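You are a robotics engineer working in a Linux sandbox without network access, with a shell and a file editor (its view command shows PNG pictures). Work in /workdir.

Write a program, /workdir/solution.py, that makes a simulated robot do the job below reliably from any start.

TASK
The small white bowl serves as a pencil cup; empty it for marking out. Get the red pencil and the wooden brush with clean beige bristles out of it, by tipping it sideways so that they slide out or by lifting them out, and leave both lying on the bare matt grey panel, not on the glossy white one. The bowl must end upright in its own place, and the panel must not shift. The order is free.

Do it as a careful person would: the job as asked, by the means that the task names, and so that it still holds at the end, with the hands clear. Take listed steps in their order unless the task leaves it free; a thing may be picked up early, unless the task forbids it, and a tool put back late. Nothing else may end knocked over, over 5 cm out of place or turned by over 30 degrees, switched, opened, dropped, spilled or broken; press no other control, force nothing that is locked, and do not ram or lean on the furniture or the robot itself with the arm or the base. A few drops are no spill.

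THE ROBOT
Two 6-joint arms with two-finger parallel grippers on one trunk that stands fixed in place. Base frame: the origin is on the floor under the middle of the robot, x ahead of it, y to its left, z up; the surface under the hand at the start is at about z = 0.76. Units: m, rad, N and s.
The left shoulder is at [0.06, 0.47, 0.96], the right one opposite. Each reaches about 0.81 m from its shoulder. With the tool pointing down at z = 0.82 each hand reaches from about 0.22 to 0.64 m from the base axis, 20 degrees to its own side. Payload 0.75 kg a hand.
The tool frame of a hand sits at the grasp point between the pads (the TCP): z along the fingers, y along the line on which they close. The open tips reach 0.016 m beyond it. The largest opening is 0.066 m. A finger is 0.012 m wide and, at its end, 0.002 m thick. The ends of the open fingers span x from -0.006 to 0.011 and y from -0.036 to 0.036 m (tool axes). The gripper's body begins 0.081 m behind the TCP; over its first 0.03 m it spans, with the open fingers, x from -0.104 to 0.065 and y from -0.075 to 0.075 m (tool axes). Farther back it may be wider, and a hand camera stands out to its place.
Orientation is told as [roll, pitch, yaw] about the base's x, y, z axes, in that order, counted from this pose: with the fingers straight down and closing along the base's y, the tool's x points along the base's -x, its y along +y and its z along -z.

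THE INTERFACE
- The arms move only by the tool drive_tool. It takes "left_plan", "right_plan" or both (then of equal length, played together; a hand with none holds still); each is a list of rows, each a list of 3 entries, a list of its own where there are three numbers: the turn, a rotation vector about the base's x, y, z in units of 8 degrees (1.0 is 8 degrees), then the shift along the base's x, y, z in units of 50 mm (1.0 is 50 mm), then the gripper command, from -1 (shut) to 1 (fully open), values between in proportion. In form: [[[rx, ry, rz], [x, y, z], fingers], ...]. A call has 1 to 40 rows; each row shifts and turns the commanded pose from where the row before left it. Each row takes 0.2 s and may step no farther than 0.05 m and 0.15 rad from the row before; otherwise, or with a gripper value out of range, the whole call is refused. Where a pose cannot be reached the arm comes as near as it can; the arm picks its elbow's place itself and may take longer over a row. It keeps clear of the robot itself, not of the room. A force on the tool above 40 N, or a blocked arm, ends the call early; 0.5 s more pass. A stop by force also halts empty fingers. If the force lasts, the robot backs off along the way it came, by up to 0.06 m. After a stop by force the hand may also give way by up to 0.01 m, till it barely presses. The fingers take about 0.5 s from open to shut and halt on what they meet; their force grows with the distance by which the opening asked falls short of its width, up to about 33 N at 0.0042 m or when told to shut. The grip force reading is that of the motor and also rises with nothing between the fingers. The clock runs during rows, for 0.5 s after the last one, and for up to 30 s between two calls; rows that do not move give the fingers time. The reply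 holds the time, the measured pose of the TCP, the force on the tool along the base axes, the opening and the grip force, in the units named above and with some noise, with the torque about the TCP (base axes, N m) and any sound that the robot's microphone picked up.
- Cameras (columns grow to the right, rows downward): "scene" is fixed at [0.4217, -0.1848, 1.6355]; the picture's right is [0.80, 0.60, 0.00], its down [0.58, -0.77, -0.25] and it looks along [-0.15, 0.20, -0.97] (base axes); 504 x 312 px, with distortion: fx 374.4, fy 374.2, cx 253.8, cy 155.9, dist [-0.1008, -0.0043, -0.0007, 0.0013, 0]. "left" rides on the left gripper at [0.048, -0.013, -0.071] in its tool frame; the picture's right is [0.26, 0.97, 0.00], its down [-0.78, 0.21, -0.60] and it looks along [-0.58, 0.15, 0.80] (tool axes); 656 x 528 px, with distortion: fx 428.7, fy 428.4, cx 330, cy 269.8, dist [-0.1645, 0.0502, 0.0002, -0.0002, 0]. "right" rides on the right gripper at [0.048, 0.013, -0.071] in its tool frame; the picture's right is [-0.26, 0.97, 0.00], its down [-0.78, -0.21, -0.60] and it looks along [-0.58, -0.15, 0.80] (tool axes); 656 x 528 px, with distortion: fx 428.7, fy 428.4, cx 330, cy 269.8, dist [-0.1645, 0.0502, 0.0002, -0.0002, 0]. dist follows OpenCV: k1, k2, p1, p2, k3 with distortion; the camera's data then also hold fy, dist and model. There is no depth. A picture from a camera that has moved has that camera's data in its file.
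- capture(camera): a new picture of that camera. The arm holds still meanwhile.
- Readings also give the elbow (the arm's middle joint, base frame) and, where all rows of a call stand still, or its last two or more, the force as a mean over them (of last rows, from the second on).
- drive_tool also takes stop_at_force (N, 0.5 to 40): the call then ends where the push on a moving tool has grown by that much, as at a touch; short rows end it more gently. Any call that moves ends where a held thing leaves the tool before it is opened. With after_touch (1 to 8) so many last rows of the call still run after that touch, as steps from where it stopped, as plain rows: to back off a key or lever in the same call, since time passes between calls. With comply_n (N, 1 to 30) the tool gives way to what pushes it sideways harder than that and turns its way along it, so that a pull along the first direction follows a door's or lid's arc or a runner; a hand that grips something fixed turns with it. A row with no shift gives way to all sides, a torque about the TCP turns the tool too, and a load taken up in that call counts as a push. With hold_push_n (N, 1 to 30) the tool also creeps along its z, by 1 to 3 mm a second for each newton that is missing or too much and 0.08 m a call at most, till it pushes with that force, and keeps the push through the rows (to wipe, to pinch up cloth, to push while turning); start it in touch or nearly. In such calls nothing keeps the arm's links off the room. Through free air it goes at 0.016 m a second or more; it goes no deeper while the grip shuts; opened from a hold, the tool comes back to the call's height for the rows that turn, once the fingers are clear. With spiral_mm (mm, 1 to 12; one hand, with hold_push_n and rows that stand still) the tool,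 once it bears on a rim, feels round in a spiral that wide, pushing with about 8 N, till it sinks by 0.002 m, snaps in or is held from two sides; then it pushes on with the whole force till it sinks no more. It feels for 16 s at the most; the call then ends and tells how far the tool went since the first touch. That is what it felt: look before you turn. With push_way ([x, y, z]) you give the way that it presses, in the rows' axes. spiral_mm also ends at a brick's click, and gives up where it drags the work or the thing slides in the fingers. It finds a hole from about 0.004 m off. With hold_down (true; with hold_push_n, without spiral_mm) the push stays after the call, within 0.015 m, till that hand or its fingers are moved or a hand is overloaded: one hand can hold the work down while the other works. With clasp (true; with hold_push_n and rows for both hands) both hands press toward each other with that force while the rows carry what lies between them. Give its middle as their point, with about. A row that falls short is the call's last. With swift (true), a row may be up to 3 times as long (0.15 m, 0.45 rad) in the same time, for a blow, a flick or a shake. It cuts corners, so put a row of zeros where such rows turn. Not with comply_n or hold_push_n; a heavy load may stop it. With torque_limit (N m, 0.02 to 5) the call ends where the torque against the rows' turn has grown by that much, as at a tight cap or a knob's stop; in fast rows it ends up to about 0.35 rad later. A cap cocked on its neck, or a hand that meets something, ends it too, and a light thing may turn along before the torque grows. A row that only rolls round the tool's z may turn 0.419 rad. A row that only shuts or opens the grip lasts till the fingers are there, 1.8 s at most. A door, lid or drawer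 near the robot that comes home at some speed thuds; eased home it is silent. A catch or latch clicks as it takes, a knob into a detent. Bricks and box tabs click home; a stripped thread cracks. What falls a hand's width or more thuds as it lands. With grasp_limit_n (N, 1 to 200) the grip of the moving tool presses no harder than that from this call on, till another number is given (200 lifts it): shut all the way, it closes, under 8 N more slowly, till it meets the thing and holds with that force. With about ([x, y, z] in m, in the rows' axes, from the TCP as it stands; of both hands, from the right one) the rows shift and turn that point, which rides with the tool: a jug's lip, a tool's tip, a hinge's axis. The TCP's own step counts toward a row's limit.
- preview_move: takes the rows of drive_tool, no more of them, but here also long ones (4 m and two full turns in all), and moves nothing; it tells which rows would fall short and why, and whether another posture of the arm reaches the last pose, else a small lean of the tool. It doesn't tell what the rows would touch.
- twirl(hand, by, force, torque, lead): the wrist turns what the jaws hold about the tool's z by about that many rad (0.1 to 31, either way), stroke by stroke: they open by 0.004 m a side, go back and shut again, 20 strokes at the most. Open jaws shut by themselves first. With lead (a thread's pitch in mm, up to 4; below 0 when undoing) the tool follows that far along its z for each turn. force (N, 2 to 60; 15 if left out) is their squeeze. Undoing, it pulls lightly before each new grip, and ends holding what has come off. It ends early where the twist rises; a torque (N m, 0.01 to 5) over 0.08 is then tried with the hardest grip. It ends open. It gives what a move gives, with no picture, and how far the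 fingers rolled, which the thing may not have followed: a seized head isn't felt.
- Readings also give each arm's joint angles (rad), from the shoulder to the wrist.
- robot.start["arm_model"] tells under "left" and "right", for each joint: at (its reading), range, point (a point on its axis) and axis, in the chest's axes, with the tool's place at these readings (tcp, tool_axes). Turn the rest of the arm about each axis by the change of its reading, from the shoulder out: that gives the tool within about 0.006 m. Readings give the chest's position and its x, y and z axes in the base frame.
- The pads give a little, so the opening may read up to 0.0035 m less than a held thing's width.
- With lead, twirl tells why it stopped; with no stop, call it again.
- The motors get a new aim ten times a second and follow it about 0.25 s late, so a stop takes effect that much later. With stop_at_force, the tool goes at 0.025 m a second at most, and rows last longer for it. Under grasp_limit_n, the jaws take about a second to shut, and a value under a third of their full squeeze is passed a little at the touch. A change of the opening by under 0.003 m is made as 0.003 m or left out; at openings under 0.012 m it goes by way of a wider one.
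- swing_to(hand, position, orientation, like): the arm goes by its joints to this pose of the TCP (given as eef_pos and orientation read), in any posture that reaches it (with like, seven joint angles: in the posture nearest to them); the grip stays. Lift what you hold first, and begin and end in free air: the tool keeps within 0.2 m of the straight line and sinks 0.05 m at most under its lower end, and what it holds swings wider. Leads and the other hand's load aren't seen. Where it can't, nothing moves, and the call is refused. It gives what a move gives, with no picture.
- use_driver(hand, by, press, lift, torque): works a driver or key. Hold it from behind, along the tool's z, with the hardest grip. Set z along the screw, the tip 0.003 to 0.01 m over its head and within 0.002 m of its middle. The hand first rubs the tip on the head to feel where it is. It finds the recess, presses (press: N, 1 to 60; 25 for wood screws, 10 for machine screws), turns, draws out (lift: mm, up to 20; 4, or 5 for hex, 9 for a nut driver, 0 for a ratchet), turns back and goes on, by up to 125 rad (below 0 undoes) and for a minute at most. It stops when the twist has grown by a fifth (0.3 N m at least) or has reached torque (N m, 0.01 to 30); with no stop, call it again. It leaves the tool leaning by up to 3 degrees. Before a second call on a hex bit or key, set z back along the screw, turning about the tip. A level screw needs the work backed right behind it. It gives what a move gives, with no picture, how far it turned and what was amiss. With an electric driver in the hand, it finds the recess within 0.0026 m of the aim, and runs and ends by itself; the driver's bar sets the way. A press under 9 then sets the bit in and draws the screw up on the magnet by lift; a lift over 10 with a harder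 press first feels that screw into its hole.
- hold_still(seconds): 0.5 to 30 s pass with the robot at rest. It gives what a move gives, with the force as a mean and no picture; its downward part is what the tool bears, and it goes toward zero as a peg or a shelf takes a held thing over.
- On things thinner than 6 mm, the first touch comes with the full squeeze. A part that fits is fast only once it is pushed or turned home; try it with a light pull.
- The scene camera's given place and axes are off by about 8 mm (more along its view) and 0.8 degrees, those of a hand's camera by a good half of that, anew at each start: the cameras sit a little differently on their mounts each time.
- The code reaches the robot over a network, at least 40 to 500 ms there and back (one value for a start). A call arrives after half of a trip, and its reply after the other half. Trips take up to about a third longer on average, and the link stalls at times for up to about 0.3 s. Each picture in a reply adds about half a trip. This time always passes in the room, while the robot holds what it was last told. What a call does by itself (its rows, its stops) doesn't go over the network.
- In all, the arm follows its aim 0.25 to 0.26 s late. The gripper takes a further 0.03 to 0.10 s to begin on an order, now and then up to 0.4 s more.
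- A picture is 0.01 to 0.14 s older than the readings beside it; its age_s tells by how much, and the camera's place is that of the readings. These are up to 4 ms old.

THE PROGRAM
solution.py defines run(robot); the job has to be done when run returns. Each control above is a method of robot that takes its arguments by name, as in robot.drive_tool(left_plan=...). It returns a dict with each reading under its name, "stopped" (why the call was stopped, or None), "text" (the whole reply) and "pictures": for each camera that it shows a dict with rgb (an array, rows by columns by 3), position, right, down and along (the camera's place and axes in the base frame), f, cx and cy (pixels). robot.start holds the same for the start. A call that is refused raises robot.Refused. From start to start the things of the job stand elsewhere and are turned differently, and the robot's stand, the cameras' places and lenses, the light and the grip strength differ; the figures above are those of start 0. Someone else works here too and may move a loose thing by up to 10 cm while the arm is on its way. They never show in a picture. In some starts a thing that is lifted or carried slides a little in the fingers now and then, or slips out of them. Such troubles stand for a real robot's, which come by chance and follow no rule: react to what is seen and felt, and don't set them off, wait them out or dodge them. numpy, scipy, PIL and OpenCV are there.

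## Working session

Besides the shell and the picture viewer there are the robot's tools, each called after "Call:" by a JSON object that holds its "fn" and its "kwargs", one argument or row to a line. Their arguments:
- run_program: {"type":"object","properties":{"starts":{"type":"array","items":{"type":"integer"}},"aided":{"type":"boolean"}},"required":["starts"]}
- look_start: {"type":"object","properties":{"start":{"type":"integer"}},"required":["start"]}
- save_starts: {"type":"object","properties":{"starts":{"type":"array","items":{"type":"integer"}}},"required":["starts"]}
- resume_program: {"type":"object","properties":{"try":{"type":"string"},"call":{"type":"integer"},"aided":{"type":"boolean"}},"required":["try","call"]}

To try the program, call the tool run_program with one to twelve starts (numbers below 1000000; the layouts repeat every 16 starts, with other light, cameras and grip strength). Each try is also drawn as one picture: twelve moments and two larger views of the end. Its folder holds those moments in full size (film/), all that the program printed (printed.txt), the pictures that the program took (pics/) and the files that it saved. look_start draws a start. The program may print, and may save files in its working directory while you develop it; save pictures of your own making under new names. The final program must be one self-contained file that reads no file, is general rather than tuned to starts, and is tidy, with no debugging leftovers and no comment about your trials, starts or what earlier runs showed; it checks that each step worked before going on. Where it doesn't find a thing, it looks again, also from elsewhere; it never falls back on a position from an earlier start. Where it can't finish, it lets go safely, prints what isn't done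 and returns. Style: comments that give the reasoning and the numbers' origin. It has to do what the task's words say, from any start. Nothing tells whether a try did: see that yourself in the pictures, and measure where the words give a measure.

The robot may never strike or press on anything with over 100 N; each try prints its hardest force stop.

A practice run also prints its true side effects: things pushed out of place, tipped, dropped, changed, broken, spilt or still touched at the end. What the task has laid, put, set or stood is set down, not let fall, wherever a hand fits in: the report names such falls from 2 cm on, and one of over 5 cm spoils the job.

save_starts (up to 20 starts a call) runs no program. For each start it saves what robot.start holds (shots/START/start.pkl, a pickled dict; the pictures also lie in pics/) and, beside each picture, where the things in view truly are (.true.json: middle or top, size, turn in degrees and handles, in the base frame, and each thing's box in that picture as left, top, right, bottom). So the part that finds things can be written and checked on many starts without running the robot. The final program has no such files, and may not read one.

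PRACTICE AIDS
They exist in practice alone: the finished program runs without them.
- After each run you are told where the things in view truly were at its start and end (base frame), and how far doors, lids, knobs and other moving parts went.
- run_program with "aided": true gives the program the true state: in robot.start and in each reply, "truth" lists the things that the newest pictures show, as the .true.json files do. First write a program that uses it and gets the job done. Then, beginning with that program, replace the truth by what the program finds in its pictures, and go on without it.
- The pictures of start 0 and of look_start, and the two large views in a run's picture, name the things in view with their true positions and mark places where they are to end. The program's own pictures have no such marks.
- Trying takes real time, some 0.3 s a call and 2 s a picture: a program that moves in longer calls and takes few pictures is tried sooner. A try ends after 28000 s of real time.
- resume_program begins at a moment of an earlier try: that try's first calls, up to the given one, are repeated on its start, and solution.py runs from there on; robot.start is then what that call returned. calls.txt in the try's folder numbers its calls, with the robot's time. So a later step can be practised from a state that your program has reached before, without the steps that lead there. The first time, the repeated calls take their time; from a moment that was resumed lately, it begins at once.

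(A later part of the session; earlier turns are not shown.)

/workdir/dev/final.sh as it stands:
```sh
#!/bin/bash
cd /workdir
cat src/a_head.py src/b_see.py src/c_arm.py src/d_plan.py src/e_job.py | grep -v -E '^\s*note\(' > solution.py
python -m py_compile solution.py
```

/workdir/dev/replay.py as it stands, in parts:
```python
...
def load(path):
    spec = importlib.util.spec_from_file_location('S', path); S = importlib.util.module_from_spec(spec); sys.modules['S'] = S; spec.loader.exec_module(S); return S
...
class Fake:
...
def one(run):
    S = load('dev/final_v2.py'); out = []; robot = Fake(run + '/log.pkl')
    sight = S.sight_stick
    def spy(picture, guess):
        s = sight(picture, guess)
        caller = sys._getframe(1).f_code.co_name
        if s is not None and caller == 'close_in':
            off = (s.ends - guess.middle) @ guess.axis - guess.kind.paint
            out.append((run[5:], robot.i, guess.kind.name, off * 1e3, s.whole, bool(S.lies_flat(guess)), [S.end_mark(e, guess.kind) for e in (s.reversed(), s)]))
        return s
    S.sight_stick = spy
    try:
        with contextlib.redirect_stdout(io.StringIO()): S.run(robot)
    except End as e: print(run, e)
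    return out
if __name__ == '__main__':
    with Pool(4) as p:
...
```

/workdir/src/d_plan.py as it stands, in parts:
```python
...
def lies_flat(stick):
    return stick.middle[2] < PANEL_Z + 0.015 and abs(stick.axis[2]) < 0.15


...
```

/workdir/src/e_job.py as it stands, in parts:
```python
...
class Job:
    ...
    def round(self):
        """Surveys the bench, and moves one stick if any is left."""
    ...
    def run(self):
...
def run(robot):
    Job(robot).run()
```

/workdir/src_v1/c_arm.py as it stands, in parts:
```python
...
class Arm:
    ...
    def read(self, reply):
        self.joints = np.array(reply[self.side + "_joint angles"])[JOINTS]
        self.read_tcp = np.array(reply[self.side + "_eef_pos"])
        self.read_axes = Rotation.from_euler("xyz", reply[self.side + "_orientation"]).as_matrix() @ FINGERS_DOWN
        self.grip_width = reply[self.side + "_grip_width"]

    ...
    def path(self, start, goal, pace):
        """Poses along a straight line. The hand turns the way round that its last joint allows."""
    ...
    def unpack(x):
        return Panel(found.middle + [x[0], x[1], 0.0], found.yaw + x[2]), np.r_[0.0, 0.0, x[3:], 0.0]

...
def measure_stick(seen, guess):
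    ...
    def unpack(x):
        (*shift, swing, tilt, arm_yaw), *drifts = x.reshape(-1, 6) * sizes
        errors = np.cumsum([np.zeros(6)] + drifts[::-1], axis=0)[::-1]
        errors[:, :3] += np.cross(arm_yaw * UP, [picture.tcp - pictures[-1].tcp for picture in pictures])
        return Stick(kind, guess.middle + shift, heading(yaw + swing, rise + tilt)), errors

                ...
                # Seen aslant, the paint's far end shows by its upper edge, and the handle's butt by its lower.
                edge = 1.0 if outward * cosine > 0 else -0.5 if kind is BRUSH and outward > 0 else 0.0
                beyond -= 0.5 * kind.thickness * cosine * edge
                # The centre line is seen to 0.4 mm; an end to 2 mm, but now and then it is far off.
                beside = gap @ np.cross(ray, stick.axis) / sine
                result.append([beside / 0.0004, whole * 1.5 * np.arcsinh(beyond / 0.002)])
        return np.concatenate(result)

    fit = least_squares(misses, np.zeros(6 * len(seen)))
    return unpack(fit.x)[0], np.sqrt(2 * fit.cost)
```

```bash
cd /workdir && python - <<'E'
p='src/c_arm.py'; s=open(p).read()
old="""    fit = least_squares(misses, np.zeros(6 * len(seen)))
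    return unpack(fit.x)[0], np.sqrt(2 * fit.cost)
"""
new="""    fit = least_squares(misses, np.zeros(6 * len(seen)))
    # A shift along its length shows only in the last picture's two ends, so here these count in full.
    last_ends = np.abs(np.sinh(fit.fun[[-3, -1]] / 1.5))
    return unpack(fit.x)[0], max(np.sqrt(2 * fit.cost), *last_ends)
"""
assert old in s; open(p,'w').write(s.replace(old,new))
E
cat src/a_head.py src/b_see.py src/c_arm.py src/d_plan.py src/e_job.py | grep -v -E '^\s*note\(' > dev/cand_v3.py
cat > dev/replay2.py <<'E'
import sys, io, contextlib, os
os.environ['OMP_NUM_THREADS']=os.environ['OPENBLAS_NUM_THREADS']='1'
sys.path.insert(0,'dev')
from replay import *
def one(run):
    S = load('dev/cand_v3.py'); out = []; robot = Fake(run + '/log.pkl')
    ls, ms = S.least_squares, S.measure_stick; last = {}
    def spy_ls(*a, **k):
        last['f'] = ls(*a, **k); return last['f']
    def spy(seen, guess):
        st, m = ms(seen, guess); f = last['f']; old = np.sqrt(2 * f.cost)
        if sys._getframe(1).f_code.co_name == 'close_in':
            out.append((run[5:], robot.i, guess.kind.name, 'flat' if S.lies_flat(st) else 'bowl', len(seen), round(old, 1), round(m, 1), np.round(np.sinh(f.fun[[-3, -1]] / 1.5), 1)))
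        return st, old
    S.least_squares, S.measure_stick = spy_ls, spy
    try:
        with contextlib.redirect_stdout(io.StringIO()): S.run(robot)
    except End as e: pass
    except Exception as e: print(run, 'ERR', repr(e)[:80])
    return out
if __name__ == '__main__':
    with Pool(2) as p:
        for out in p.imap(one, [r for r in sys.argv[1:] if os.path.exists(r + '/log.pkl')]):
            for o in out: print(*o, flush=True)
E
ls runs/*/log.pkl | wc -l; time timeout 570 python dev/replay2.py runs/027_* runs/028_* runs/029_* runs/01[1-9]_* > view/replay2.txt 2>&1; wc -l view/replay2.txt; sort -k7 -n -r view/replay2.txt | head -30
```

```text
103
238 view/replay2.txt
027_start69 85 pencil flat 5 27.7 27.7 [23.5 10.1]
027_start999999 52 brush flat 5 27.0 27.0 [19.2  7.1]
027_start6 50 brush bowl 5 6.2 6.2 [-0.3 -0.4]
017_start6 47 brush bowl 5 6.1 6.1 [-0.3 -0.3]
027_start6 19 pencil bowl 5 5.3 5.3 [ 0.  -0.4]
017_start6 19 pencil bowl 5 5.2 5.2 [-0.4 -0.1]
027_start6 48 brush bowl 4 5.0 5.0 [0.7 0. ]
017_start6 45 brush bowl 4 5.0 5.0 [0.7 0. ]
012_start6 19 pencil bowl 5 5.0 5.0 [-0.4 -0. ]
027_start6 17 pencil bowl 4 4.7 4.7 [0.1 0.5]
017_start6 17 pencil bowl 4 4.7 4.7 [0.2 0.7]
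012_start6 17 pencil bowl 4 4.6 4.6 [0.2 0.6]
027_start999999 118 brush flat 5 3.4 3.4 [-0.9 -0.7]
027_start69 19 brush bowl 5 3.2 3.2 [-0.4 -0. ]
027_start10 83 brush flat 5 3.2 3.2 [-0.7 -0.4]
016_start4 41 pencil bowl 5 3.2 3.2 [0.4 0. ]
012_start9 70 brush bowl 5 3.2 3.2 [-0.2 -0. ]
027_start999999 67 brush flat 5 3.1 3.1 [-0.6 -0.4]
012_start9 68 brush bowl 4 3.1 3.1 [-0. -0.]
016_start4 19 brush bowl 5 3.0 3.0 [0.5 0.3]
028_start12 19 pencil bowl 5 2.9 2.9 [-0.1 -0.2]
027_start999999 180 pencil flat 5 2.9 2.9 [ 0.  -0.9]
027_start18 19 brush bowl 5 2.9 2.9 [ 0.1 -0.2]
016_start12 19 pencil bowl 5 2.9 2.9 [ 0.  -0.2]
012_start9 41 pencil bowl 5 2.9 2.9 [-0.2  0. ]
012_start9 19 brush bowl 5 2.9 2.9 [-0.1  0.1]
011_start16 48 pencil bowl 5 2.9 2.9 [ 0.  -0.1]
029_start69 19 brush bowl 5 2.8 2.8 [-0.2 -0.2]
029_start16 50 pencil bowl 5 2.8 2.8 [-0.  -0.1]
019_start4 19 brush bowl 5 2.8 2.8 [0.4 0.3]
real	3m28.006s
user	6m47.454s
sys	0m3.176s
```

```bash
cd /workdir && python - <<'E'
import re, numpy as np
v=[]
for l in open('view/replay2.txt'):
    m=re.search(r'\[(.*)\]',l)
    if m: v.append(max(abs(float(x)) for x in m.group(1).split()))
v=np.sort(v); print(len(v), 'largest end residuals (standard errors):', v[-8:])
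E
dev/final.sh && cp solution.py dev/final_v3.py && diff dev/final_v2.py solution.py; awk 'length>120' solution.py | wc -l
```

```text
238 largest end residuals (standard errors): [ 0.7  0.7  0.7  0.8  0.9  0.9 19.2 23.5]
729c729,731
<     return unpack(fit.x)[0], np.sqrt(2 * fit.cost)
---
>     # A shift along its length shows only in the last picture's two ends, so here these count in full.
>     last_ends = np.abs(np.sinh(fit.fun[[-3, -1]] / 1.5))
>     return unpack(fit.x)[0], max(np.sqrt(2 * fit.cost), *last_ends)
0
```

Call:
{"fn": "run_program", "kwargs": {
  "starts": [84,112,116,117,127,128,132,133,143,144,148,149]
}}

```text
start 84: the program ran to its end; ended at 259 s after 164 calls; force stops 0; side effects: none; picture: runs/032_start84/film.png
truly, at the start (base frame, m): pencil middle [0.485, 0.199, 0.81], turned -90.0 degrees; bare panel top [0.437, -0.152, 0.768], turned -147.0 degrees; paint brush middle [0.51, 0.199, 0.809], turned -93.0 degrees; small bowl middle [0.5, 0.16, 0.786], turned -90.0 degrees; bare panel middle [0.437, -0.152, 0.764], turned -145.0 degrees; unpainted slat middle [0.63, 0.4, 0.764], turned -89.0 degrees; unpainted slat middle [0.636, 0.448, 0.764], turned -90.0 degrees; unpainted slat middle [0.63, 0.496, 0.764], turned -87.0 degrees; unpainted slat middle [0.636, 0.544, 0.764], turned -90.0 degrees; glue brush middle [0.59, -0.363, 0.764], turned 38.0 degrees; unpainted slat middle [0.63, 0.592, 0.764], turned -91.0 degrees
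truly, at the end (base frame, m): pencil middle [0.41, -0.165, 0.772], turned -74.0 degrees; bare panel top [0.437, -0.152, 0.768], turned -147.0 degrees; paint brush middle [0.453, -0.135, 0.772], turned -74.0 degrees; veined round pebble middle [0.541, -0.49, 0.767], turned 66.0 degrees; round pebble middle [0.55, -0.506, 0.769], turned -29.0 degrees; small long pebble middle [0.55, -0.478, 0.766], turned -166.0 degrees; speckled round pebble middle [0.549, -0.523, 0.767], turned -142.0 degrees; chipped pebble middle [0.556, -0.49, 0.768], turned 111.0 degrees; small veined round pebble middle [0.549, -0.537, 0.767], turned -80.0 degrees; speckled round pebble middle [0.55, -0.555, 0.767], turned 147.0 degrees; round pebble middle [0.545, -0.574, 0.77], turned 125.0 degrees; small veined angular pebble middle [0.565, -0.48, 0.767], turned 22.0 degrees; speckled long pebble middle [0.562, -0.53, 0.766], turned 34.0 degrees; veined angular pebble middle [0.568, -0.514, 0.767], turned 40.0 degrees; speckled round pebble middle [0.565, -0.544, 0.77], turned -163.0 degrees; speckled round pebble middle [0.547, -0.596, 0.768], turned -159.0 degrees
Setback: the brush is no longer under the hand
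The pencil lies on the grey panel.
The brush lies on the grey panel.

start 112: the program ran to its end; ended at 205 s after 136 calls; force stops 0; side effects: none; picture: runs/032_start112/film.png
truly, at the start (base frame, m): pencil middle [0.435, 0.149, 0.81], turned -90.0 degrees; bare panel top [0.348, -0.121, 0.768], turned -72.0 degrees; paint brush middle [0.46, 0.149, 0.809], turned -93.0 degrees; small bowl middle [0.45, 0.11, 0.786], turned -90.0 degrees; bare panel middle [0.348, -0.121, 0.764], turned -70.0 degrees; unpainted slat middle [0.58, 0.35, 0.764], turned -89.0 degrees; unpainted slat middle [0.586, 0.398, 0.764], turned -90.0 degrees; painted board middle [0.655, -0.064, 0.764], turned -91.0 degrees; unpainted slat middle [0.58, 0.446, 0.764], turned -87.0 degrees; red-tipped slat middle [0.677, -0.132, 0.772], turned -92.0 degrees; blue-dabbed slat middle [0.681, -0.105, 0.772], turned -91.0 degrees; red-streaked slat middle [0.682, -0.072, 0.772], turned -92.0 degrees; pink-and-green slat middle [0.682, -0.039, 0.772], turned -90.0 degrees; red-blotched slat middle [0.682, -0.009, 0.772], turned -88.0 degrees; paper sheet middle [0.65, -0.25, 0.76], its own corners [[0.501, -0.145, 0.76], [0.501, -0.355, 0.761], [0.798, -0.355, 0.761], [0.798, -0.145, 0.76]], 100% lying open; glued panel middle [0.657, -0.243, 0.764], turned -88.0 degrees
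truly, at the end (base frame, m): pencil middle [0.352, -0.143, 0.772], turned -135.0 degrees; bare panel top [0.348, -0.121, 0.768], turned -72.0 degrees; paint brush middle [0.339, -0.095, 0.772], turned -138.0 degrees; veined round pebble middle [0.491, -0.54, 0.767], turned 66.0 degrees; small long pebble middle [0.5, -0.528, 0.766], turned -166.0 degrees; round pebble middle [0.5, -0.556, 0.769], turned -29.0 degrees; chipped pebble middle [0.506, -0.54, 0.768], turned 111.0 degrees; small veined angular pebble middle [0.515, -0.53, 0.767], turned 22.0 degrees; speckled round pebble middle [0.499, -0.573, 0.767], turned -142.0 degrees; small veined round pebble middle [0.499, -0.587, 0.767], turned -80.0 degrees; large angular pebble middle [0.529, -0.541, 0.771], turned -136.0 degrees; veined angular pebble middle [0.518, -0.564, 0.767], turned 40.0 degrees; speckled long pebble middle [0.512, -0.579, 0.766], turned 34.0 degrees; speckled round pebble middle [0.5, -0.605, 0.767], turned 147.0 degrees; speckled round pebble middle [0.515, -0.594, 0.77], turned -163.0 degrees; round pebble middle [0.495, -0.624, 0.77], turned 125.0 degrees
Setback: the brush has moved
The pencil lies on the grey panel.
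The brush lies on the grey panel.

start 116: the program ran to its end; ended at 228 s after 121 calls; force stops 0; side effects: none; picture: runs/032_start116/film.png
truly, at the start (base frame, m): pencil middle [0.485, 0.199, 0.81], turned -90.0 degrees; bare panel top [0.437, -0.152, 0.768], turned -147.0 degrees; paint brush middle [0.51, 0.199, 0.809], turned -93.0 degrees; small bowl middle [0.5, 0.16, 0.786], turned -90.0 degrees; unpainted slat middle [0.63, 0.4, 0.764], turned -89.0 degrees; unpainted slat middle [0.636, 0.448, 0.764], turned -90.0 degrees; unpainted slat middle [0.63, 0.496, 0.764], turned -87.0 degrees; bare panel middle [0.437, -0.152, 0.764], turned -145.0 degrees; unpainted slat middle [0.636, 0.544, 0.764], turned -90.0 degrees; unpainted slat middle [0.63, 0.592, 0.764], turned -91.0 degrees; lid middle [0.83, 0.3, 0.806], turned -90.0 degrees; black paint pot middle [0.83, 0.3, 0.784], turned -90.0 degrees; lid middle [0.83, 0.21, 0.806], turned -90.0 degrees
truly, at the end (base frame, m): pencil middle [0.414, -0.167, 0.772], turned -74.0 degrees; bare panel top [0.437, -0.152, 0.768], turned -147.0 degrees; paint brush middle [0.455, -0.134, 0.772], turned -75.0 degrees; round pebble middle [0.55, -0.506, 0.769], turned -29.0 degrees; small long pebble middle [0.55, -0.478, 0.766], turned -166.0 degrees; speckled round pebble middle [0.55, -0.523, 0.767], turned -142.0 degrees; chipped pebble middle [0.556, -0.49, 0.768], turned 111.0 degrees; small veined round pebble middle [0.549, -0.537, 0.767], turned -80.0 degrees; speckled round pebble middle [0.55, -0.555, 0.767], turned 147.0 degrees; round pebble middle [0.545, -0.574, 0.77], turned 125.0 degrees; small veined angular pebble middle [0.565, -0.48, 0.767], turned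 22.0 degrees; speckled long pebble middle [0.562, -0.529, 0.766], turned 34.0 degrees; veined angular pebble middle [0.569, -0.514, 0.767], turned 40.0 degrees; speckled round pebble middle [0.565, -0.544, 0.77], turned -163.0 degrees; speckled round pebble middle [0.547, -0.596, 0.768], turned -159.0 degrees; large angular pebble middle [0.579, -0.491, 0.771], turned -136.0 degrees
The pencil lies on the grey panel.
The brush lies on the grey panel.

start 117: the program ran to its end; ended at 269 s after 170 calls; force stops 3, the hardest at 40 N; side effects: none; picture: runs/032_start117/film.png
truly, at the start (base frame, m): pencil middle [0.485, 0.199, 0.81], turned -90.0 degrees; bare panel top [0.419, -0.128, 0.768], turned -112.0 degrees; paint brush middle [0.51, 0.199, 0.809], turned -93.0 degrees; bare panel middle [0.419, -0.128, 0.764], turned -110.0 degrees; small bowl middle [0.5, 0.16, 0.786], turned -90.0 degrees; unpainted slat middle [0.63, 0.4, 0.764], turned -89.0 degrees; unpainted slat middle [0.636, 0.448, 0.764], turned -90.0 degrees; unpainted slat middle [0.63, 0.496, 0.764], turned -87.0 degrees; glue brush middle [0.59, -0.363, 0.764], turned 38.0 degrees; paper sheet middle [0.7, -0.2, 0.76], its own corners [[0.551, -0.095, 0.76], [0.551, -0.305, 0.761], [0.848, -0.305, 0.761], [0.848, -0.095, 0.76]], 100% lying open; glued panel middle [0.707, -0.193, 0.764], turned -88.0 degrees; painted board middle [0.705, -0.014, 0.764], turned -91.0 degrees; red-tipped slat middle [0.727, -0.082, 0.772], turned -92.0 degrees
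truly, at the end (base frame, m): pencil middle [0.41, -0.147, 0.772], turned 133.0 degrees; bare panel top [0.419, -0.128, 0.768], turned -112.0 degrees; paint brush middle [0.432, -0.1, 0.772], turned -46.0 degrees; veined round pebble middle [0.541, -0.49, 0.767], turned 66.0 degrees; round pebble middle [0.55, -0.506, 0.769], turned -29.0 degrees; small long pebble middle [0.55, -0.478, 0.766], turned -166.0 degrees; speckled round pebble middle [0.549, -0.523, 0.767], turned -142.0 degrees; chipped pebble middle [0.556, -0.49, 0.768], turned 111.0 degrees; small veined round pebble middle [0.549, -0.537, 0.767], turned -80.0 degrees; speckled round pebble middle [0.55, -0.555, 0.767], turned 147.0 degrees; small veined angular pebble middle [0.565, -0.48, 0.767], turned 22.0 degrees; round pebble middle [0.545, -0.574, 0.77], turned 125.0 degrees; speckled long pebble middle [0.562, -0.53, 0.766], turned 34.0 degrees; veined angular pebble middle [0.568, -0.514, 0.767], turned 40.0 degrees; speckled round pebble middle [0.565, -0.544, 0.77], turned -163.0 degrees; large angular pebble middle [0.579, -0.491, 0.771], turned -136.0 degrees
Setback: the pencil has moved
Setback: the right arm stopped: stopped in row 4 (right hand): the force on the tool passed its limit at 40 N (the readings are from after the stop); the commanded pose is now the measured one
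Setback: the right arm stopped: stopped in row 3 (right hand): the force on the tool passed its limit at 40 N (the readings are from after the stop); the commanded pose is now the measured one
Setback: the right arm stopped: stopped in row 3 (right hand): the force on the tool passed its limit at 40 N (the readings are from after the stop); the commanded pose is now the measured one
The pencil lies on the grey panel.
The brush lies on the grey panel.

start 127: the program ran to its end; ended at 252 s after 157 calls; force stops 0; side effects: none; picture: runs/032_start127/film.png
truly, at the start (base frame, m): pencil middle [0.435, 0.149, 0.81], turned -90.0 degrees; bare panel top [0.415, -0.138, 0.768], turned 33.0 degrees; paint brush middle [0.46, 0.149, 0.809], turned -93.0 degrees; small bowl middle [0.45, 0.11, 0.786], turned -90.0 degrees; bare panel middle [0.415, -0.138, 0.764], turned 35.0 degrees; unpainted slat middle [0.58, 0.35, 0.764], turned -89.0 degrees; unpainted slat middle [0.586, 0.398, 0.764], turned -90.0 degrees; unpainted slat middle [0.58, 0.446, 0.764], turned -87.0 degrees; red-blotched slat middle [0.682, -0.009, 0.772], turned -88.0 degrees; unpainted slat middle [0.586, 0.494, 0.764], turned -90.0 degrees; pink-and-green slat middle [0.682, -0.039, 0.772], turned -90.0 degrees; painted board middle [0.655, -0.064, 0.764], turned -91.0 degrees; lid middle [0.78, 0.16, 0.806], turned -90.0 degrees; lid middle [0.78, 0.25, 0.806], turned -90.0 degrees; red-streaked slat middle [0.682, -0.072, 0.772], turned -92.0 degrees; red paint pot middle [0.78, 0.16, 0.784], turned -90.0 degrees
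truly, at the end (base frame, m): pencil middle [0.401, -0.155, 0.772], turned -81.0 degrees; bare panel top [0.415, -0.138, 0.768], turned 33.0 degrees; paint brush middle [0.436, -0.127, 0.772], turned -76.0 degrees; veined round pebble middle [0.491, -0.54, 0.767], turned 66.0 degrees; small long pebble middle [0.5, -0.528, 0.766], turned -166.0 degrees; round pebble middle [0.5, -0.556, 0.769], turned -29.0 degrees; chipped pebble middle [0.506, -0.54, 0.768], turned 111.0 degrees; small veined angular pebble middle [0.515, -0.53, 0.767], turned 22.0 degrees; speckled round pebble middle [0.499, -0.573, 0.767], turned -142.0 degrees; small veined round pebble middle [0.499, -0.587, 0.767], turned -80.0 degrees; large angular pebble middle [0.529, -0.541, 0.771], turned -136.0 degrees; veined angular pebble middle [0.518, -0.564, 0.767], turned 40.0 degrees; speckled long pebble middle [0.512, -0.579, 0.766], turned 34.0 degrees; speckled round pebble middle [0.5, -0.605, 0.767], turned 147.0 degrees; speckled round pebble middle [0.515, -0.594, 0.77], turned -163.0 degrees; round pebble middle [0.495, -0.624, 0.77], turned 125.0 degrees
Setback: the brush has moved
Setback: the fingers missed the brush
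The pencil lies on the grey panel.
The brush lies on the grey panel.

start 128: the program ran to its end; ended at 222 s after 136 calls; force stops 0; side effects: none; picture: runs/032_start128/film.png
truly, at the start (base frame, m): pencil middle [0.435, 0.149, 0.81], turned -90.0 degrees; bare panel top [0.348, -0.121, 0.768], turned -72.0 degrees; paint brush middle [0.46, 0.149, 0.809], turned -93.0 degrees; bare panel middle [0.348, -0.121, 0.764], turned -70.0 degrees; small bowl middle [0.45, 0.11, 0.786], turned -90.0 degrees; unpainted slat middle [0.58, 0.35, 0.764], turned -89.0 degrees; unpainted slat middle [0.586, 0.398, 0.764], turned -90.0 degrees; unpainted slat middle [0.58, 0.446, 0.764], turned -87.0 degrees; painted board middle [0.655, -0.064, 0.764], turned -91.0 degrees; red-streaked slat middle [0.682, -0.072, 0.772], turned -92.0 degrees; pink-and-green slat middle [0.682, -0.038, 0.772], turned -90.0 degrees; blue-dabbed slat middle [0.681, -0.105, 0.772], turned -91.0 degrees; red-tipped slat middle [0.677, -0.132, 0.772], turned -92.0 degrees; red-blotched slat middle [0.682, -0.009, 0.772], turned -88.0 degrees; unpainted slat middle [0.586, 0.494, 0.764], turned -90.0 degrees; paper sheet middle [0.65, -0.25, 0.76], its own corners [[0.502, -0.145, 0.76], [0.502, -0.355, 0.761], [0.798, -0.355, 0.761], [0.799, -0.145, 0.76]], 100% lying open
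truly, at the end (base frame, m): pencil middle [0.34, -0.098, 0.772], turned -140.0 degrees; bare panel top [0.348, -0.121, 0.768], turned -72.0 degrees; paint brush middle [0.356, -0.154, 0.772], turned 41.0 degrees; veined round pebble middle [0.491, -0.54, 0.767], turned 66.0 degrees; small long pebble middle [0.5, -0.528, 0.766], turned -166.0 degrees; round pebble middle [0.5, -0.556, 0.769], turned -29.0 degrees; chipped pebble middle [0.506, -0.54, 0.768], turned 111.0 degrees; small veined angular pebble middle [0.515, -0.53, 0.767], turned 22.0 degrees; speckled round pebble middle [0.5, -0.573, 0.767], turned -142.0 degrees; small veined round pebble middle [0.499, -0.587, 0.767], turned -80.0 degrees; large angular pebble middle [0.529, -0.541, 0.771], turned -136.0 degrees; veined angular pebble middle [0.519, -0.564, 0.767], turned 40.0 degrees; speckled long pebble middle [0.512, -0.579, 0.766], turned 34.0 degrees; speckled round pebble middle [0.5, -0.605, 0.767], turned 147.0 degrees; speckled round pebble middle [0.515, -0.594, 0.77], turned -163.0 degrees; round pebble middle [0.495, -0.624, 0.77], turned 125.0 degrees
Setback: the brush is no longer under the hand
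The pencil lies on the grey panel.
The brush lies on the grey panel.

start 132: the program ran to its end; ended at 254 s after 164 calls; force stops 0; side effects: none; picture: runs/032_start132/film.png
truly, at the start (base frame, m): pencil middle [0.485, 0.199, 0.81], turned -90.0 degrees; bare panel top [0.437, -0.152, 0.768], turned -147.0 degrees; paint brush middle [0.51, 0.199, 0.809], turned -93.0 degrees; bare panel middle [0.437, -0.152, 0.764], turned -145.0 degrees; small bowl middle [0.5, 0.16, 0.786], turned -90.0 degrees; unpainted slat middle [0.63, 0.4, 0.764], turned -89.0 degrees; glue brush middle [0.59, -0.363, 0.764], turned 38.0 degrees; unpainted slat middle [0.636, 0.448, 0.764], turned -90.0 degrees; paper sheet middle [0.7, -0.2, 0.76], its own corners [[0.551, -0.095, 0.76], [0.551, -0.305, 0.761], [0.848, -0.305, 0.761], [0.848, -0.095, 0.76]], 100% lying open; glued panel middle [0.707, -0.193, 0.764], turned -88.0 degrees; painted board middle [0.705, -0.014, 0.764], turned -91.0 degrees; red-tipped slat middle [0.727, -0.082, 0.772], turned -92.0 degrees
truly, at the end (base frame, m): pencil middle [0.412, -0.167, 0.772], turned -75.0 degrees; bare panel top [0.437, -0.152, 0.768], turned -147.0 degrees; paint brush middle [0.454, -0.134, 0.772], turned -74.0 degrees; veined round pebble middle [0.541, -0.49, 0.767], turned 66.0 degrees; round pebble middle [0.55, -0.506, 0.769], turned -29.0 degrees; speckled round pebble middle [0.549, -0.523, 0.767], turned -142.0 degrees; chipped pebble middle [0.556, -0.49, 0.768], turned 111.0 degrees; small veined round pebble middle [0.549, -0.537, 0.767], turned -80.0 degrees; speckled round pebble middle [0.55, -0.555, 0.767], turned 147.0 degrees; round pebble middle [0.545, -0.574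, 0.77], turned 125.0 degrees; small veined angular pebble middle [0.565, -0.48, 0.767], turned 22.0 degrees; speckled long pebble middle [0.562, -0.53, 0.766], turned 34.0 degrees; veined angular pebble middle [0.568, -0.514, 0.767], turned 40.0 degrees; speckled round pebble middle [0.565, -0.544, 0.77], turned -163.0 degrees; speckled round pebble middle [0.547, -0.596, 0.768], turned -159.0 degrees; large angular pebble middle [0.579, -0.491, 0.771], turned -136.0 degrees
Setback: the brush is no longer under the hand
The pencil lies on the grey panel.
The brush lies on the grey panel.

start 133: the program ran to its end; ended at 174 s after 93 calls; force stops 0; side effects: none; picture: runs/032_start133/film.png
truly, at the start (base frame, m): pencil middle [0.485, 0.199, 0.81], turned -90.0 degrees; bare panel top [0.419, -0.128, 0.768], turned -112.0 degrees; paint brush middle [0.51, 0.199, 0.809], turned -93.0 degrees; small bowl middle [0.5, 0.16, 0.786], turned -90.0 degrees; bare panel middle [0.419, -0.128, 0.764], turned -110.0 degrees; unpainted slat middle [0.63, 0.4, 0.764], turned -89.0 degrees; unpainted slat middle [0.636, 0.448, 0.764], turned -90.0 degrees
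truly, at the end (base frame, m): pencil middle [0.404, -0.157, 0.772], turned 139.0 degrees; bare panel top [0.418, -0.13, 0.768], turned -112.0 degrees; paint brush middle [0.431, -0.101, 0.772], turned -39.0 degrees; veined round pebble middle [0.541, -0.49, 0.767], turned 66.0 degrees; round pebble middle [0.55, -0.506, 0.769], turned -29.0 degrees; small long pebble middle [0.55, -0.478, 0.766], turned -166.0 degrees; speckled round pebble middle [0.549, -0.523, 0.767], turned -142.0 degrees; chipped pebble middle [0.556, -0.49, 0.768], turned 111.0 degrees; small veined round pebble middle [0.549, -0.537, 0.767], turned -80.0 degrees; speckled round pebble middle [0.55, -0.555, 0.767], turned 147.0 degrees; small veined angular pebble middle [0.565, -0.48, 0.767], turned 22.0 degrees; round pebble middle [0.545, -0.574, 0.77], turned 125.0 degrees; speckled long pebble middle [0.562, -0.53, 0.766], turned 34.0 degrees; veined angular pebble middle [0.568, -0.514, 0.767], turned 40.0 degrees; speckled round pebble middle [0.565, -0.544, 0.77], turned -163.0 degrees; large angular pebble middle [0.579, -0.491, 0.771], turned -136.0 degrees
The pencil lies on the grey panel.
The brush lies on the grey panel.

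start 143: the program ran to its end; ended at 332 s after 189 calls; force stops 0; side effects: none; picture: runs/032_start143/film.png
truly, at the start (base frame, m): pencil middle [0.435, 0.149, 0.81], turned -90.0 degrees; bare panel top [0.415, -0.138, 0.768], turned 33.0 degrees; paint brush middle [0.46, 0.149, 0.809], turned -93.0 degrees; bare panel middle [0.415, -0.138, 0.764], turned 35.0 degrees; small bowl middle [0.45, 0.11, 0.786], turned -90.0 degrees; unpainted slat middle [0.58, 0.35, 0.764], turned -89.0 degrees; unpainted slat middle [0.586, 0.398, 0.764], turned -90.0 degrees; painted board middle [0.655, -0.064, 0.764], turned -91.0 degrees; unpainted slat middle [0.58, 0.446, 0.764], turned -87.0 degrees; red-tipped slat middle [0.677, -0.132, 0.772], turned -92.0 degrees; blue-dabbed slat middle [0.681, -0.105, 0.772], turned -91.0 degrees; red-streaked slat middle [0.682, -0.072, 0.772], turned -92.0 degrees; pink-and-green slat middle [0.682, -0.038, 0.772], turned -90.0 degrees; paper sheet middle [0.65, -0.25, 0.76], its own corners [[0.502, -0.145, 0.76], [0.502, -0.355, 0.761], [0.798, -0.355, 0.761], [0.798, -0.145, 0.76]], 100% lying open; red-blotched slat middle [0.682, -0.009, 0.772], turned -88.0 degrees; glued panel middle [0.657, -0.243, 0.764], turned -88.0 degrees
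truly, at the end (base frame, m): pencil middle [0.395, -0.161, 0.772], turned -76.0 degrees; bare panel top [0.415, -0.138, 0.768], turned 33.0 degrees; paint brush middle [0.438, -0.129, 0.772], turned 105.0 degrees; veined round pebble middle [0.491, -0.54, 0.767], turned 66.0 degrees; small long pebble middle [0.5, -0.528, 0.766], turned -166.0 degrees; round pebble middle [0.5, -0.556, 0.769], turned -29.0 degrees; chipped pebble middle [0.506, -0.54, 0.768], turned 111.0 degrees; small veined angular pebble middle [0.515, -0.53, 0.767], turned 22.0 degrees; speckled round pebble middle [0.5, -0.573, 0.767], turned -142.0 degrees; small veined round pebble middle [0.499, -0.587, 0.767], turned -80.0 degrees; large angular pebble middle [0.529, -0.541, 0.771], turned -136.0 degrees; veined angular pebble middle [0.519, -0.564, 0.767], turned 40.0 degrees; speckled long pebble middle [0.512, -0.579, 0.766], turned 34.0 degrees; speckled round pebble middle [0.5, -0.605, 0.767], turned 147.0 degrees; speckled round pebble middle [0.515, -0.594, 0.77], turned -163.0 degrees; round pebble middle [0.495, -0.624, 0.77], turned 125.0 degrees
Setback: the left arm stopped: stopped in row 6 (left hand): the held thing left the tool; the commanded pose is now the measured one
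Setback: the brush is no longer under the hand
The pencil lies on the grey panel.
The brush lies on the grey panel.

start 144: the program ran to its end; ended at 245 s after 137 calls; force stops 0; side effects: none; picture: runs/032_start144/film.png
truly, at the start (base frame, m): pencil middle [0.435, 0.149, 0.81], turned -90.0 degrees; bare panel top [0.348, -0.121, 0.768], turned -72.0 degrees; paint brush middle [0.46, 0.149, 0.809], turned -93.0 degrees; bare panel middle [0.348, -0.121, 0.764], turned -70.0 degrees; small bowl middle [0.45, 0.11, 0.786], turned -90.0 degrees; painted board middle [0.655, -0.064, 0.764], turned -91.0 degrees; red-tipped slat middle [0.677, -0.132, 0.772], turned -92.0 degrees; paper sheet middle [0.65, -0.25, 0.76], its own corners [[0.501, -0.145, 0.76], [0.501, -0.355, 0.761], [0.798, -0.355, 0.761], [0.798, -0.145, 0.76]], 100% lying open; blue-dabbed slat middle [0.681, -0.105, 0.772], turned -91.0 degrees; glued panel middle [0.657, -0.243, 0.764], turned -88.0 degrees; red-streaked slat middle [0.682, -0.072, 0.772], turned -92.0 degrees; pink-and-green slat middle [0.682, -0.039, 0.772], turned -90.0 degrees; unpainted slat middle [0.58, 0.35, 0.764], turned -89.0 degrees; glue brush middle [0.54, -0.413, 0.764], turned 38.0 degrees; red-blotched slat middle [0.682, -0.009, 0.772], turned -88.0 degrees; unpainted slat middle [0.586, 0.398, 0.764], turned -90.0 degrees
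truly, at the end (base frame, m): pencil middle [0.356, -0.15, 0.772], turned -140.0 degrees; bare panel top [0.348, -0.121, 0.768], turned -72.0 degrees; paint brush middle [0.339, -0.096, 0.772], turned -139.0 degrees; veined round pebble middle [0.491, -0.54, 0.767], turned 66.0 degrees; small long pebble middle [0.5, -0.528, 0.766], turned -166.0 degrees; round pebble middle [0.5, -0.556, 0.769], turned -29.0 degrees; chipped pebble middle [0.506, -0.54, 0.768], turned 111.0 degrees; small veined angular pebble middle [0.515, -0.53, 0.767], turned 22.0 degrees; speckled round pebble middle [0.499, -0.573, 0.767], turned -142.0 degrees; small veined round pebble middle [0.499, -0.587, 0.767], turned -80.0 degrees; large angular pebble middle [0.529, -0.541, 0.771], turned -136.0 degrees; veined angular pebble middle [0.518, -0.564, 0.767], turned 40.0 degrees; speckled long pebble middle [0.512, -0.579, 0.766], turned 34.0 degrees; speckled round pebble middle [0.5, -0.605, 0.767], turned 147.0 degrees; speckled round pebble middle [0.515, -0.594, 0.77], turned -163.0 degrees; round pebble middle [0.495, -0.624, 0.77], turned 125.0 degrees
Setback: the brush has moved
The pencil lies on the grey panel.
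The brush lies on the grey panel.

start 148: the program ran to its end; ended at 199 s after 116 calls; force stops 0; side effects: none; picture: runs/032_start148/film.png
truly, at the start (base frame, m): pencil middle [0.485, 0.199, 0.81], turned -90.0 degrees; bare panel top [0.437, -0.152, 0.768], turned -147.0 degrees; paint brush middle [0.51, 0.199, 0.809], turned -93.0 degrees; bare panel middle [0.437, -0.152, 0.764], turned -145.0 degrees; small bowl middle [0.5, 0.16, 0.786], turned -90.0 degrees; unpainted slat middle [0.63, 0.4, 0.764], turned -89.0 degrees; unpainted slat middle [0.636, 0.448, 0.764], turned -90.0 degrees; unpainted slat middle [0.63, 0.496, 0.764], turned -87.0 degrees; unpainted slat middle [0.636, 0.544, 0.764], turned -90.0 degrees; unpainted slat middle [0.63, 0.592, 0.764], turned -91.0 degrees; painted board middle [0.705, -0.014, 0.764], turned -91.0 degrees; red-tipped slat middle [0.727, -0.082, 0.772], turned -92.0 degrees; lid middle [0.83, 0.3, 0.806], turned -90.0 degrees; blue-dabbed slat middle [0.731, -0.055, 0.772], turned -91.0 degrees; paper sheet middle [0.7, -0.2, 0.76], its own corners [[0.551, -0.095, 0.76], [0.551, -0.305, 0.761], [0.848, -0.305, 0.761], [0.848, -0.095, 0.76]], 100% lying open; red-streaked slat middle [0.732, -0.022, 0.772], turned -92.0 degrees
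truly, at the end (base frame, m): pencil middle [0.455, -0.138, 0.772], turned -75.0 degrees; bare panel top [0.437, -0.152, 0.768], turned -147.0 degrees; paint brush middle [0.415, -0.167, 0.772], turned -72.0 degrees; round pebble middle [0.55, -0.506, 0.769], turned -29.0 degrees; small long pebble middle [0.55, -0.478, 0.766], turned -166.0 degrees; speckled round pebble middle [0.549, -0.523, 0.767], turned -142.0 degrees; chipped pebble middle [0.556, -0.49, 0.768], turned 111.0 degrees; small veined round pebble middle [0.549, -0.537, 0.767], turned -80.0 degrees; speckled round pebble middle [0.55, -0.555, 0.767], turned 147.0 degrees; round pebble middle [0.545, -0.574, 0.77], turned 125.0 degrees; small veined angular pebble middle [0.565, -0.48, 0.767], turned 22.0 degrees; speckled long pebble middle [0.562, -0.53, 0.766], turned 34.0 degrees; veined angular pebble middle [0.568, -0.514, 0.767], turned 40.0 degrees; speckled round pebble middle [0.565, -0.544, 0.77], turned -163.0 degrees; speckled round pebble middle [0.547, -0.596, 0.768], turned -159.0 degrees; large angular pebble middle [0.579, -0.491, 0.771], turned -136.0 degrees
Setback: the left arm stopped: stopped in row 7 (left hand): the held thing left the tool; the commanded pose is now the measured one
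The pencil lies on the grey panel.
The brush lies on the grey panel.

start 149: the program ran to its end; ended at 150 s after 94 calls; force stops 0; side effects: none; picture: runs/032_start149/film.png
truly, at the start (base frame, m): pencil middle [0.485, 0.199, 0.81], turned -90.0 degrees; bare panel top [0.419, -0.128, 0.768], turned -111.0 degrees; paint brush middle [0.51, 0.199, 0.809], turned -93.0 degrees; bare panel middle [0.419, -0.128, 0.764], turned -109.0 degrees; small bowl middle [0.5, 0.16, 0.786], turned -90.0 degrees; unpainted slat middle [0.63, 0.4, 0.764], turned -89.0 degrees; unpainted slat middle [0.636, 0.448, 0.764], turned -90.0 degrees; unpainted slat middle [0.63, 0.496, 0.764], turned -87.0 degrees; unpainted slat middle [0.636, 0.544, 0.764], turned -90.0 degrees; unpainted slat middle [0.63, 0.592, 0.764], turned -91.0 degrees; painted board middle [0.705, -0.014, 0.764], turned -91.0 degrees; red-tipped slat middle [0.727, -0.082, 0.772], turned -92.0 degrees; blue-dabbed slat middle [0.731, -0.055, 0.772], turned -91.0 degrees; paper sheet middle [0.7, -0.2, 0.76], its own corners [[0.552, -0.095, 0.76], [0.552, -0.305, 0.761], [0.848, -0.305, 0.761], [0.849, -0.095, 0.76]], 100% lying open; red-streaked slat middle [0.732, -0.022, 0.772], turned -92.0 degrees; glued panel middle [0.707, -0.193, 0.764], turned -88.0 degrees
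truly, at the end (base frame, m): pencil middle [0.409, -0.155, 0.772], turned 139.0 degrees; bare panel top [0.419, -0.128, 0.768], turned -112.0 degrees; paint brush middle [0.436, -0.103, 0.772], turned -38.0 degrees; round pebble middle [0.55, -0.506, 0.769], turned -29.0 degrees; small long pebble middle [0.55, -0.478, 0.766], turned -166.0 degrees; speckled round pebble middle [0.55, -0.523, 0.767], turned -142.0 degrees; chipped pebble middle [0.556, -0.49, 0.768], turned 111.0 degrees; small veined round pebble middle [0.549, -0.537, 0.767], turned -80.0 degrees; speckled round pebble middle [0.55, -0.555, 0.767], turned 147.0 degrees; small veined angular pebble middle [0.565, -0.48, 0.767], turned 22.0 degrees; round pebble middle [0.545, -0.574, 0.77], turned 125.0 degrees; speckled long pebble middle [0.562, -0.529, 0.766], turned 34.0 degrees; veined angular pebble middle [0.569, -0.514, 0.767], turned 40.0 degrees; speckled round pebble middle [0.565, -0.544, 0.77], turned -163.0 degrees; large angular pebble middle [0.579, -0.491, 0.771], turned -136.0 degrees; speckled round pebble middle [0.547, -0.596, 0.768], turned -159.0 degrees
The pencil lies on the grey panel.
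The brush lies on the grey panel.
```

```bash
cd /workdir && ls runs/032_start117/pics | grep png | tr '\n' ' '; echo; cat runs/032_start117/calls.txt | cut -c1-120 | sed -n 40,150p | awk '{printf "%s:%s:%s  ", $1,$2,substr($4,1,3)} END{print ""}'; cat dev/mont.py | head -30
```

```text
000_left.png 000_right.png 000_scene.png 006_scene.png 009_left.png 011_left.png 014_left.png 016_left.png 018_left.png 021_left.png 023_left.png 044_scene.png 047_left.png 049_left.png 052_left.png 054_left.png 056_left.png 059_left.png 079_scene.png 082_right.png 084_right.png 087_right.png 089_right.png 091_right.png 093_right.png 096_right.png 099_scene.png 101_right.png 104_right.png 106_right.png 108_right.png 110_right.png 112_right.png 122_scene.png 124_right.png 127_right.png 129_right.png 131_right.png 133_right.png 135_right.png 145_scene.png 147_right.png 150_right.png 152_right.png 154_right.png 156_right.png 158_right.png 167_scene.png 169_right.png 171_right.png 174_right.png 176_right.png 178_right.png 180_right.png 199_scene.png 
40:69.1:cap  41:70.5:dri  42:70.6:cap  43:72.1:dri  44:72.1:cap  45:74.8:dri  46:74.9:cap  47:76.4:dri  48:76.4:cap  49:77.8:dri  50:79.1:dri  51:80.5:dri  52:81.7:dri  53:82.6:dri  54:84.8:dri  55:89.2:dri  56:91.1:dri  57:92.5:dri  58:93.8:dri  59:95.0:dri  60:96.0:dri  61:97.7:dri  62:99.3:dri  63:103.1:dri  64:103.1:cap  65:109.5:dri  66:109.6:cap  67:110.5:dri  68:110.6:cap  69:115.9:dri  70:116.0:cap  71:117.5:dri  72:117.5:cap  73:118.8:dri  74:118.8:cap  75:120.7:dri  76:120.7:cap  77:122.2:dri  78:122.2:cap  79:124.2:dri  80:128.4:dri  81:128.4:cap  82:134.7:dri  83:134.9:cap  84:140.0:dri  85:140.1:cap  86:141.1:dri  87:141.2:cap  88:142.6:dri  89:142.7:cap  90:144.8:dri  91:144.8:cap  92:146.5:dri  93:146.6:cap  94:147.8:dri  95:149.2:dri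  96:150.6:dri  97:151.9:dri  98:153.8:dri  99:158.4:dri  100:159.2:swi  101:159.3:cap  102:165.6:dri  103:165.7:cap  104:170.9:dri  105:170.9:cap  106:172.2:dri  107:172.2:cap  108:173.7:dri  109:173.7:cap  110:175.8:dri  111:175.8:cap  112:177.3:dri  113:177.3:cap  114:178.7:dri  115:180.0:dri  116:181.4:dri  117:182.5:dri  118:184.4:dri  119:188.9:dri  120:189.7:swi  121:189.8:cap  122:196.1:dri  123:196.2:cap  124:201.2:dri  125:201.3:cap  126:202.3:dri  127:202.4:cap  128:203.9:dri  129:203.9:cap  130:205.8:dri  131:205.8:cap  132:207.3:dri  133:207.3:cap  134:208.7:dri  135:210.0:dri  136:211.4:dri  137:212.4:dri  138:214.4:dri  139:218.9:dri  140:219.8:swi  141:219.8:cap  142:226.1:dri  143:226.2:cap  144:231.3:dri  145:231.3:cap  146:232.8:dri  147:232.8:cap  148:234.4:dri  149:234.4:cap  150:236.1:dri  
import sys,pickle,cv2,numpy as np
# usage: mont.py run:call ... -> view/a.png
ims=[];cache={}
for a in sys.argv[1:]:
    run,ns=a.split(':')
    start,log=pickle.load(open(f'runs/{run}/log.pkl','rb'))
    for n in ns.split(','):
        im=list(log[int(n)-1][2]['pictures'].values())[0]['rgb'][:,:,::-1].copy()
        if im.shape[1]!=656: im=cv2.copyMakeBorder(cv2.resize(im,(656,406)),0,122,0,0,0)
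        cv2.putText(im,f'{run}:{n}',(3,15),0,0.5,(0,255,255),1); ims.append(im)
c=2 if len(ims)<=4 else 3
while len(ims)%c: ims.append(ims[0]*0)
im=np.vstack([np.hstack(ims[i:i+c]) for i in range(0,len(ims),c)])
if c==3: im=cv2.resize(im,None,fx=0.75,fy=0.75,interpolation=cv2.INTER_AREA)
cv2.imwrite('view/a.png',im)
```

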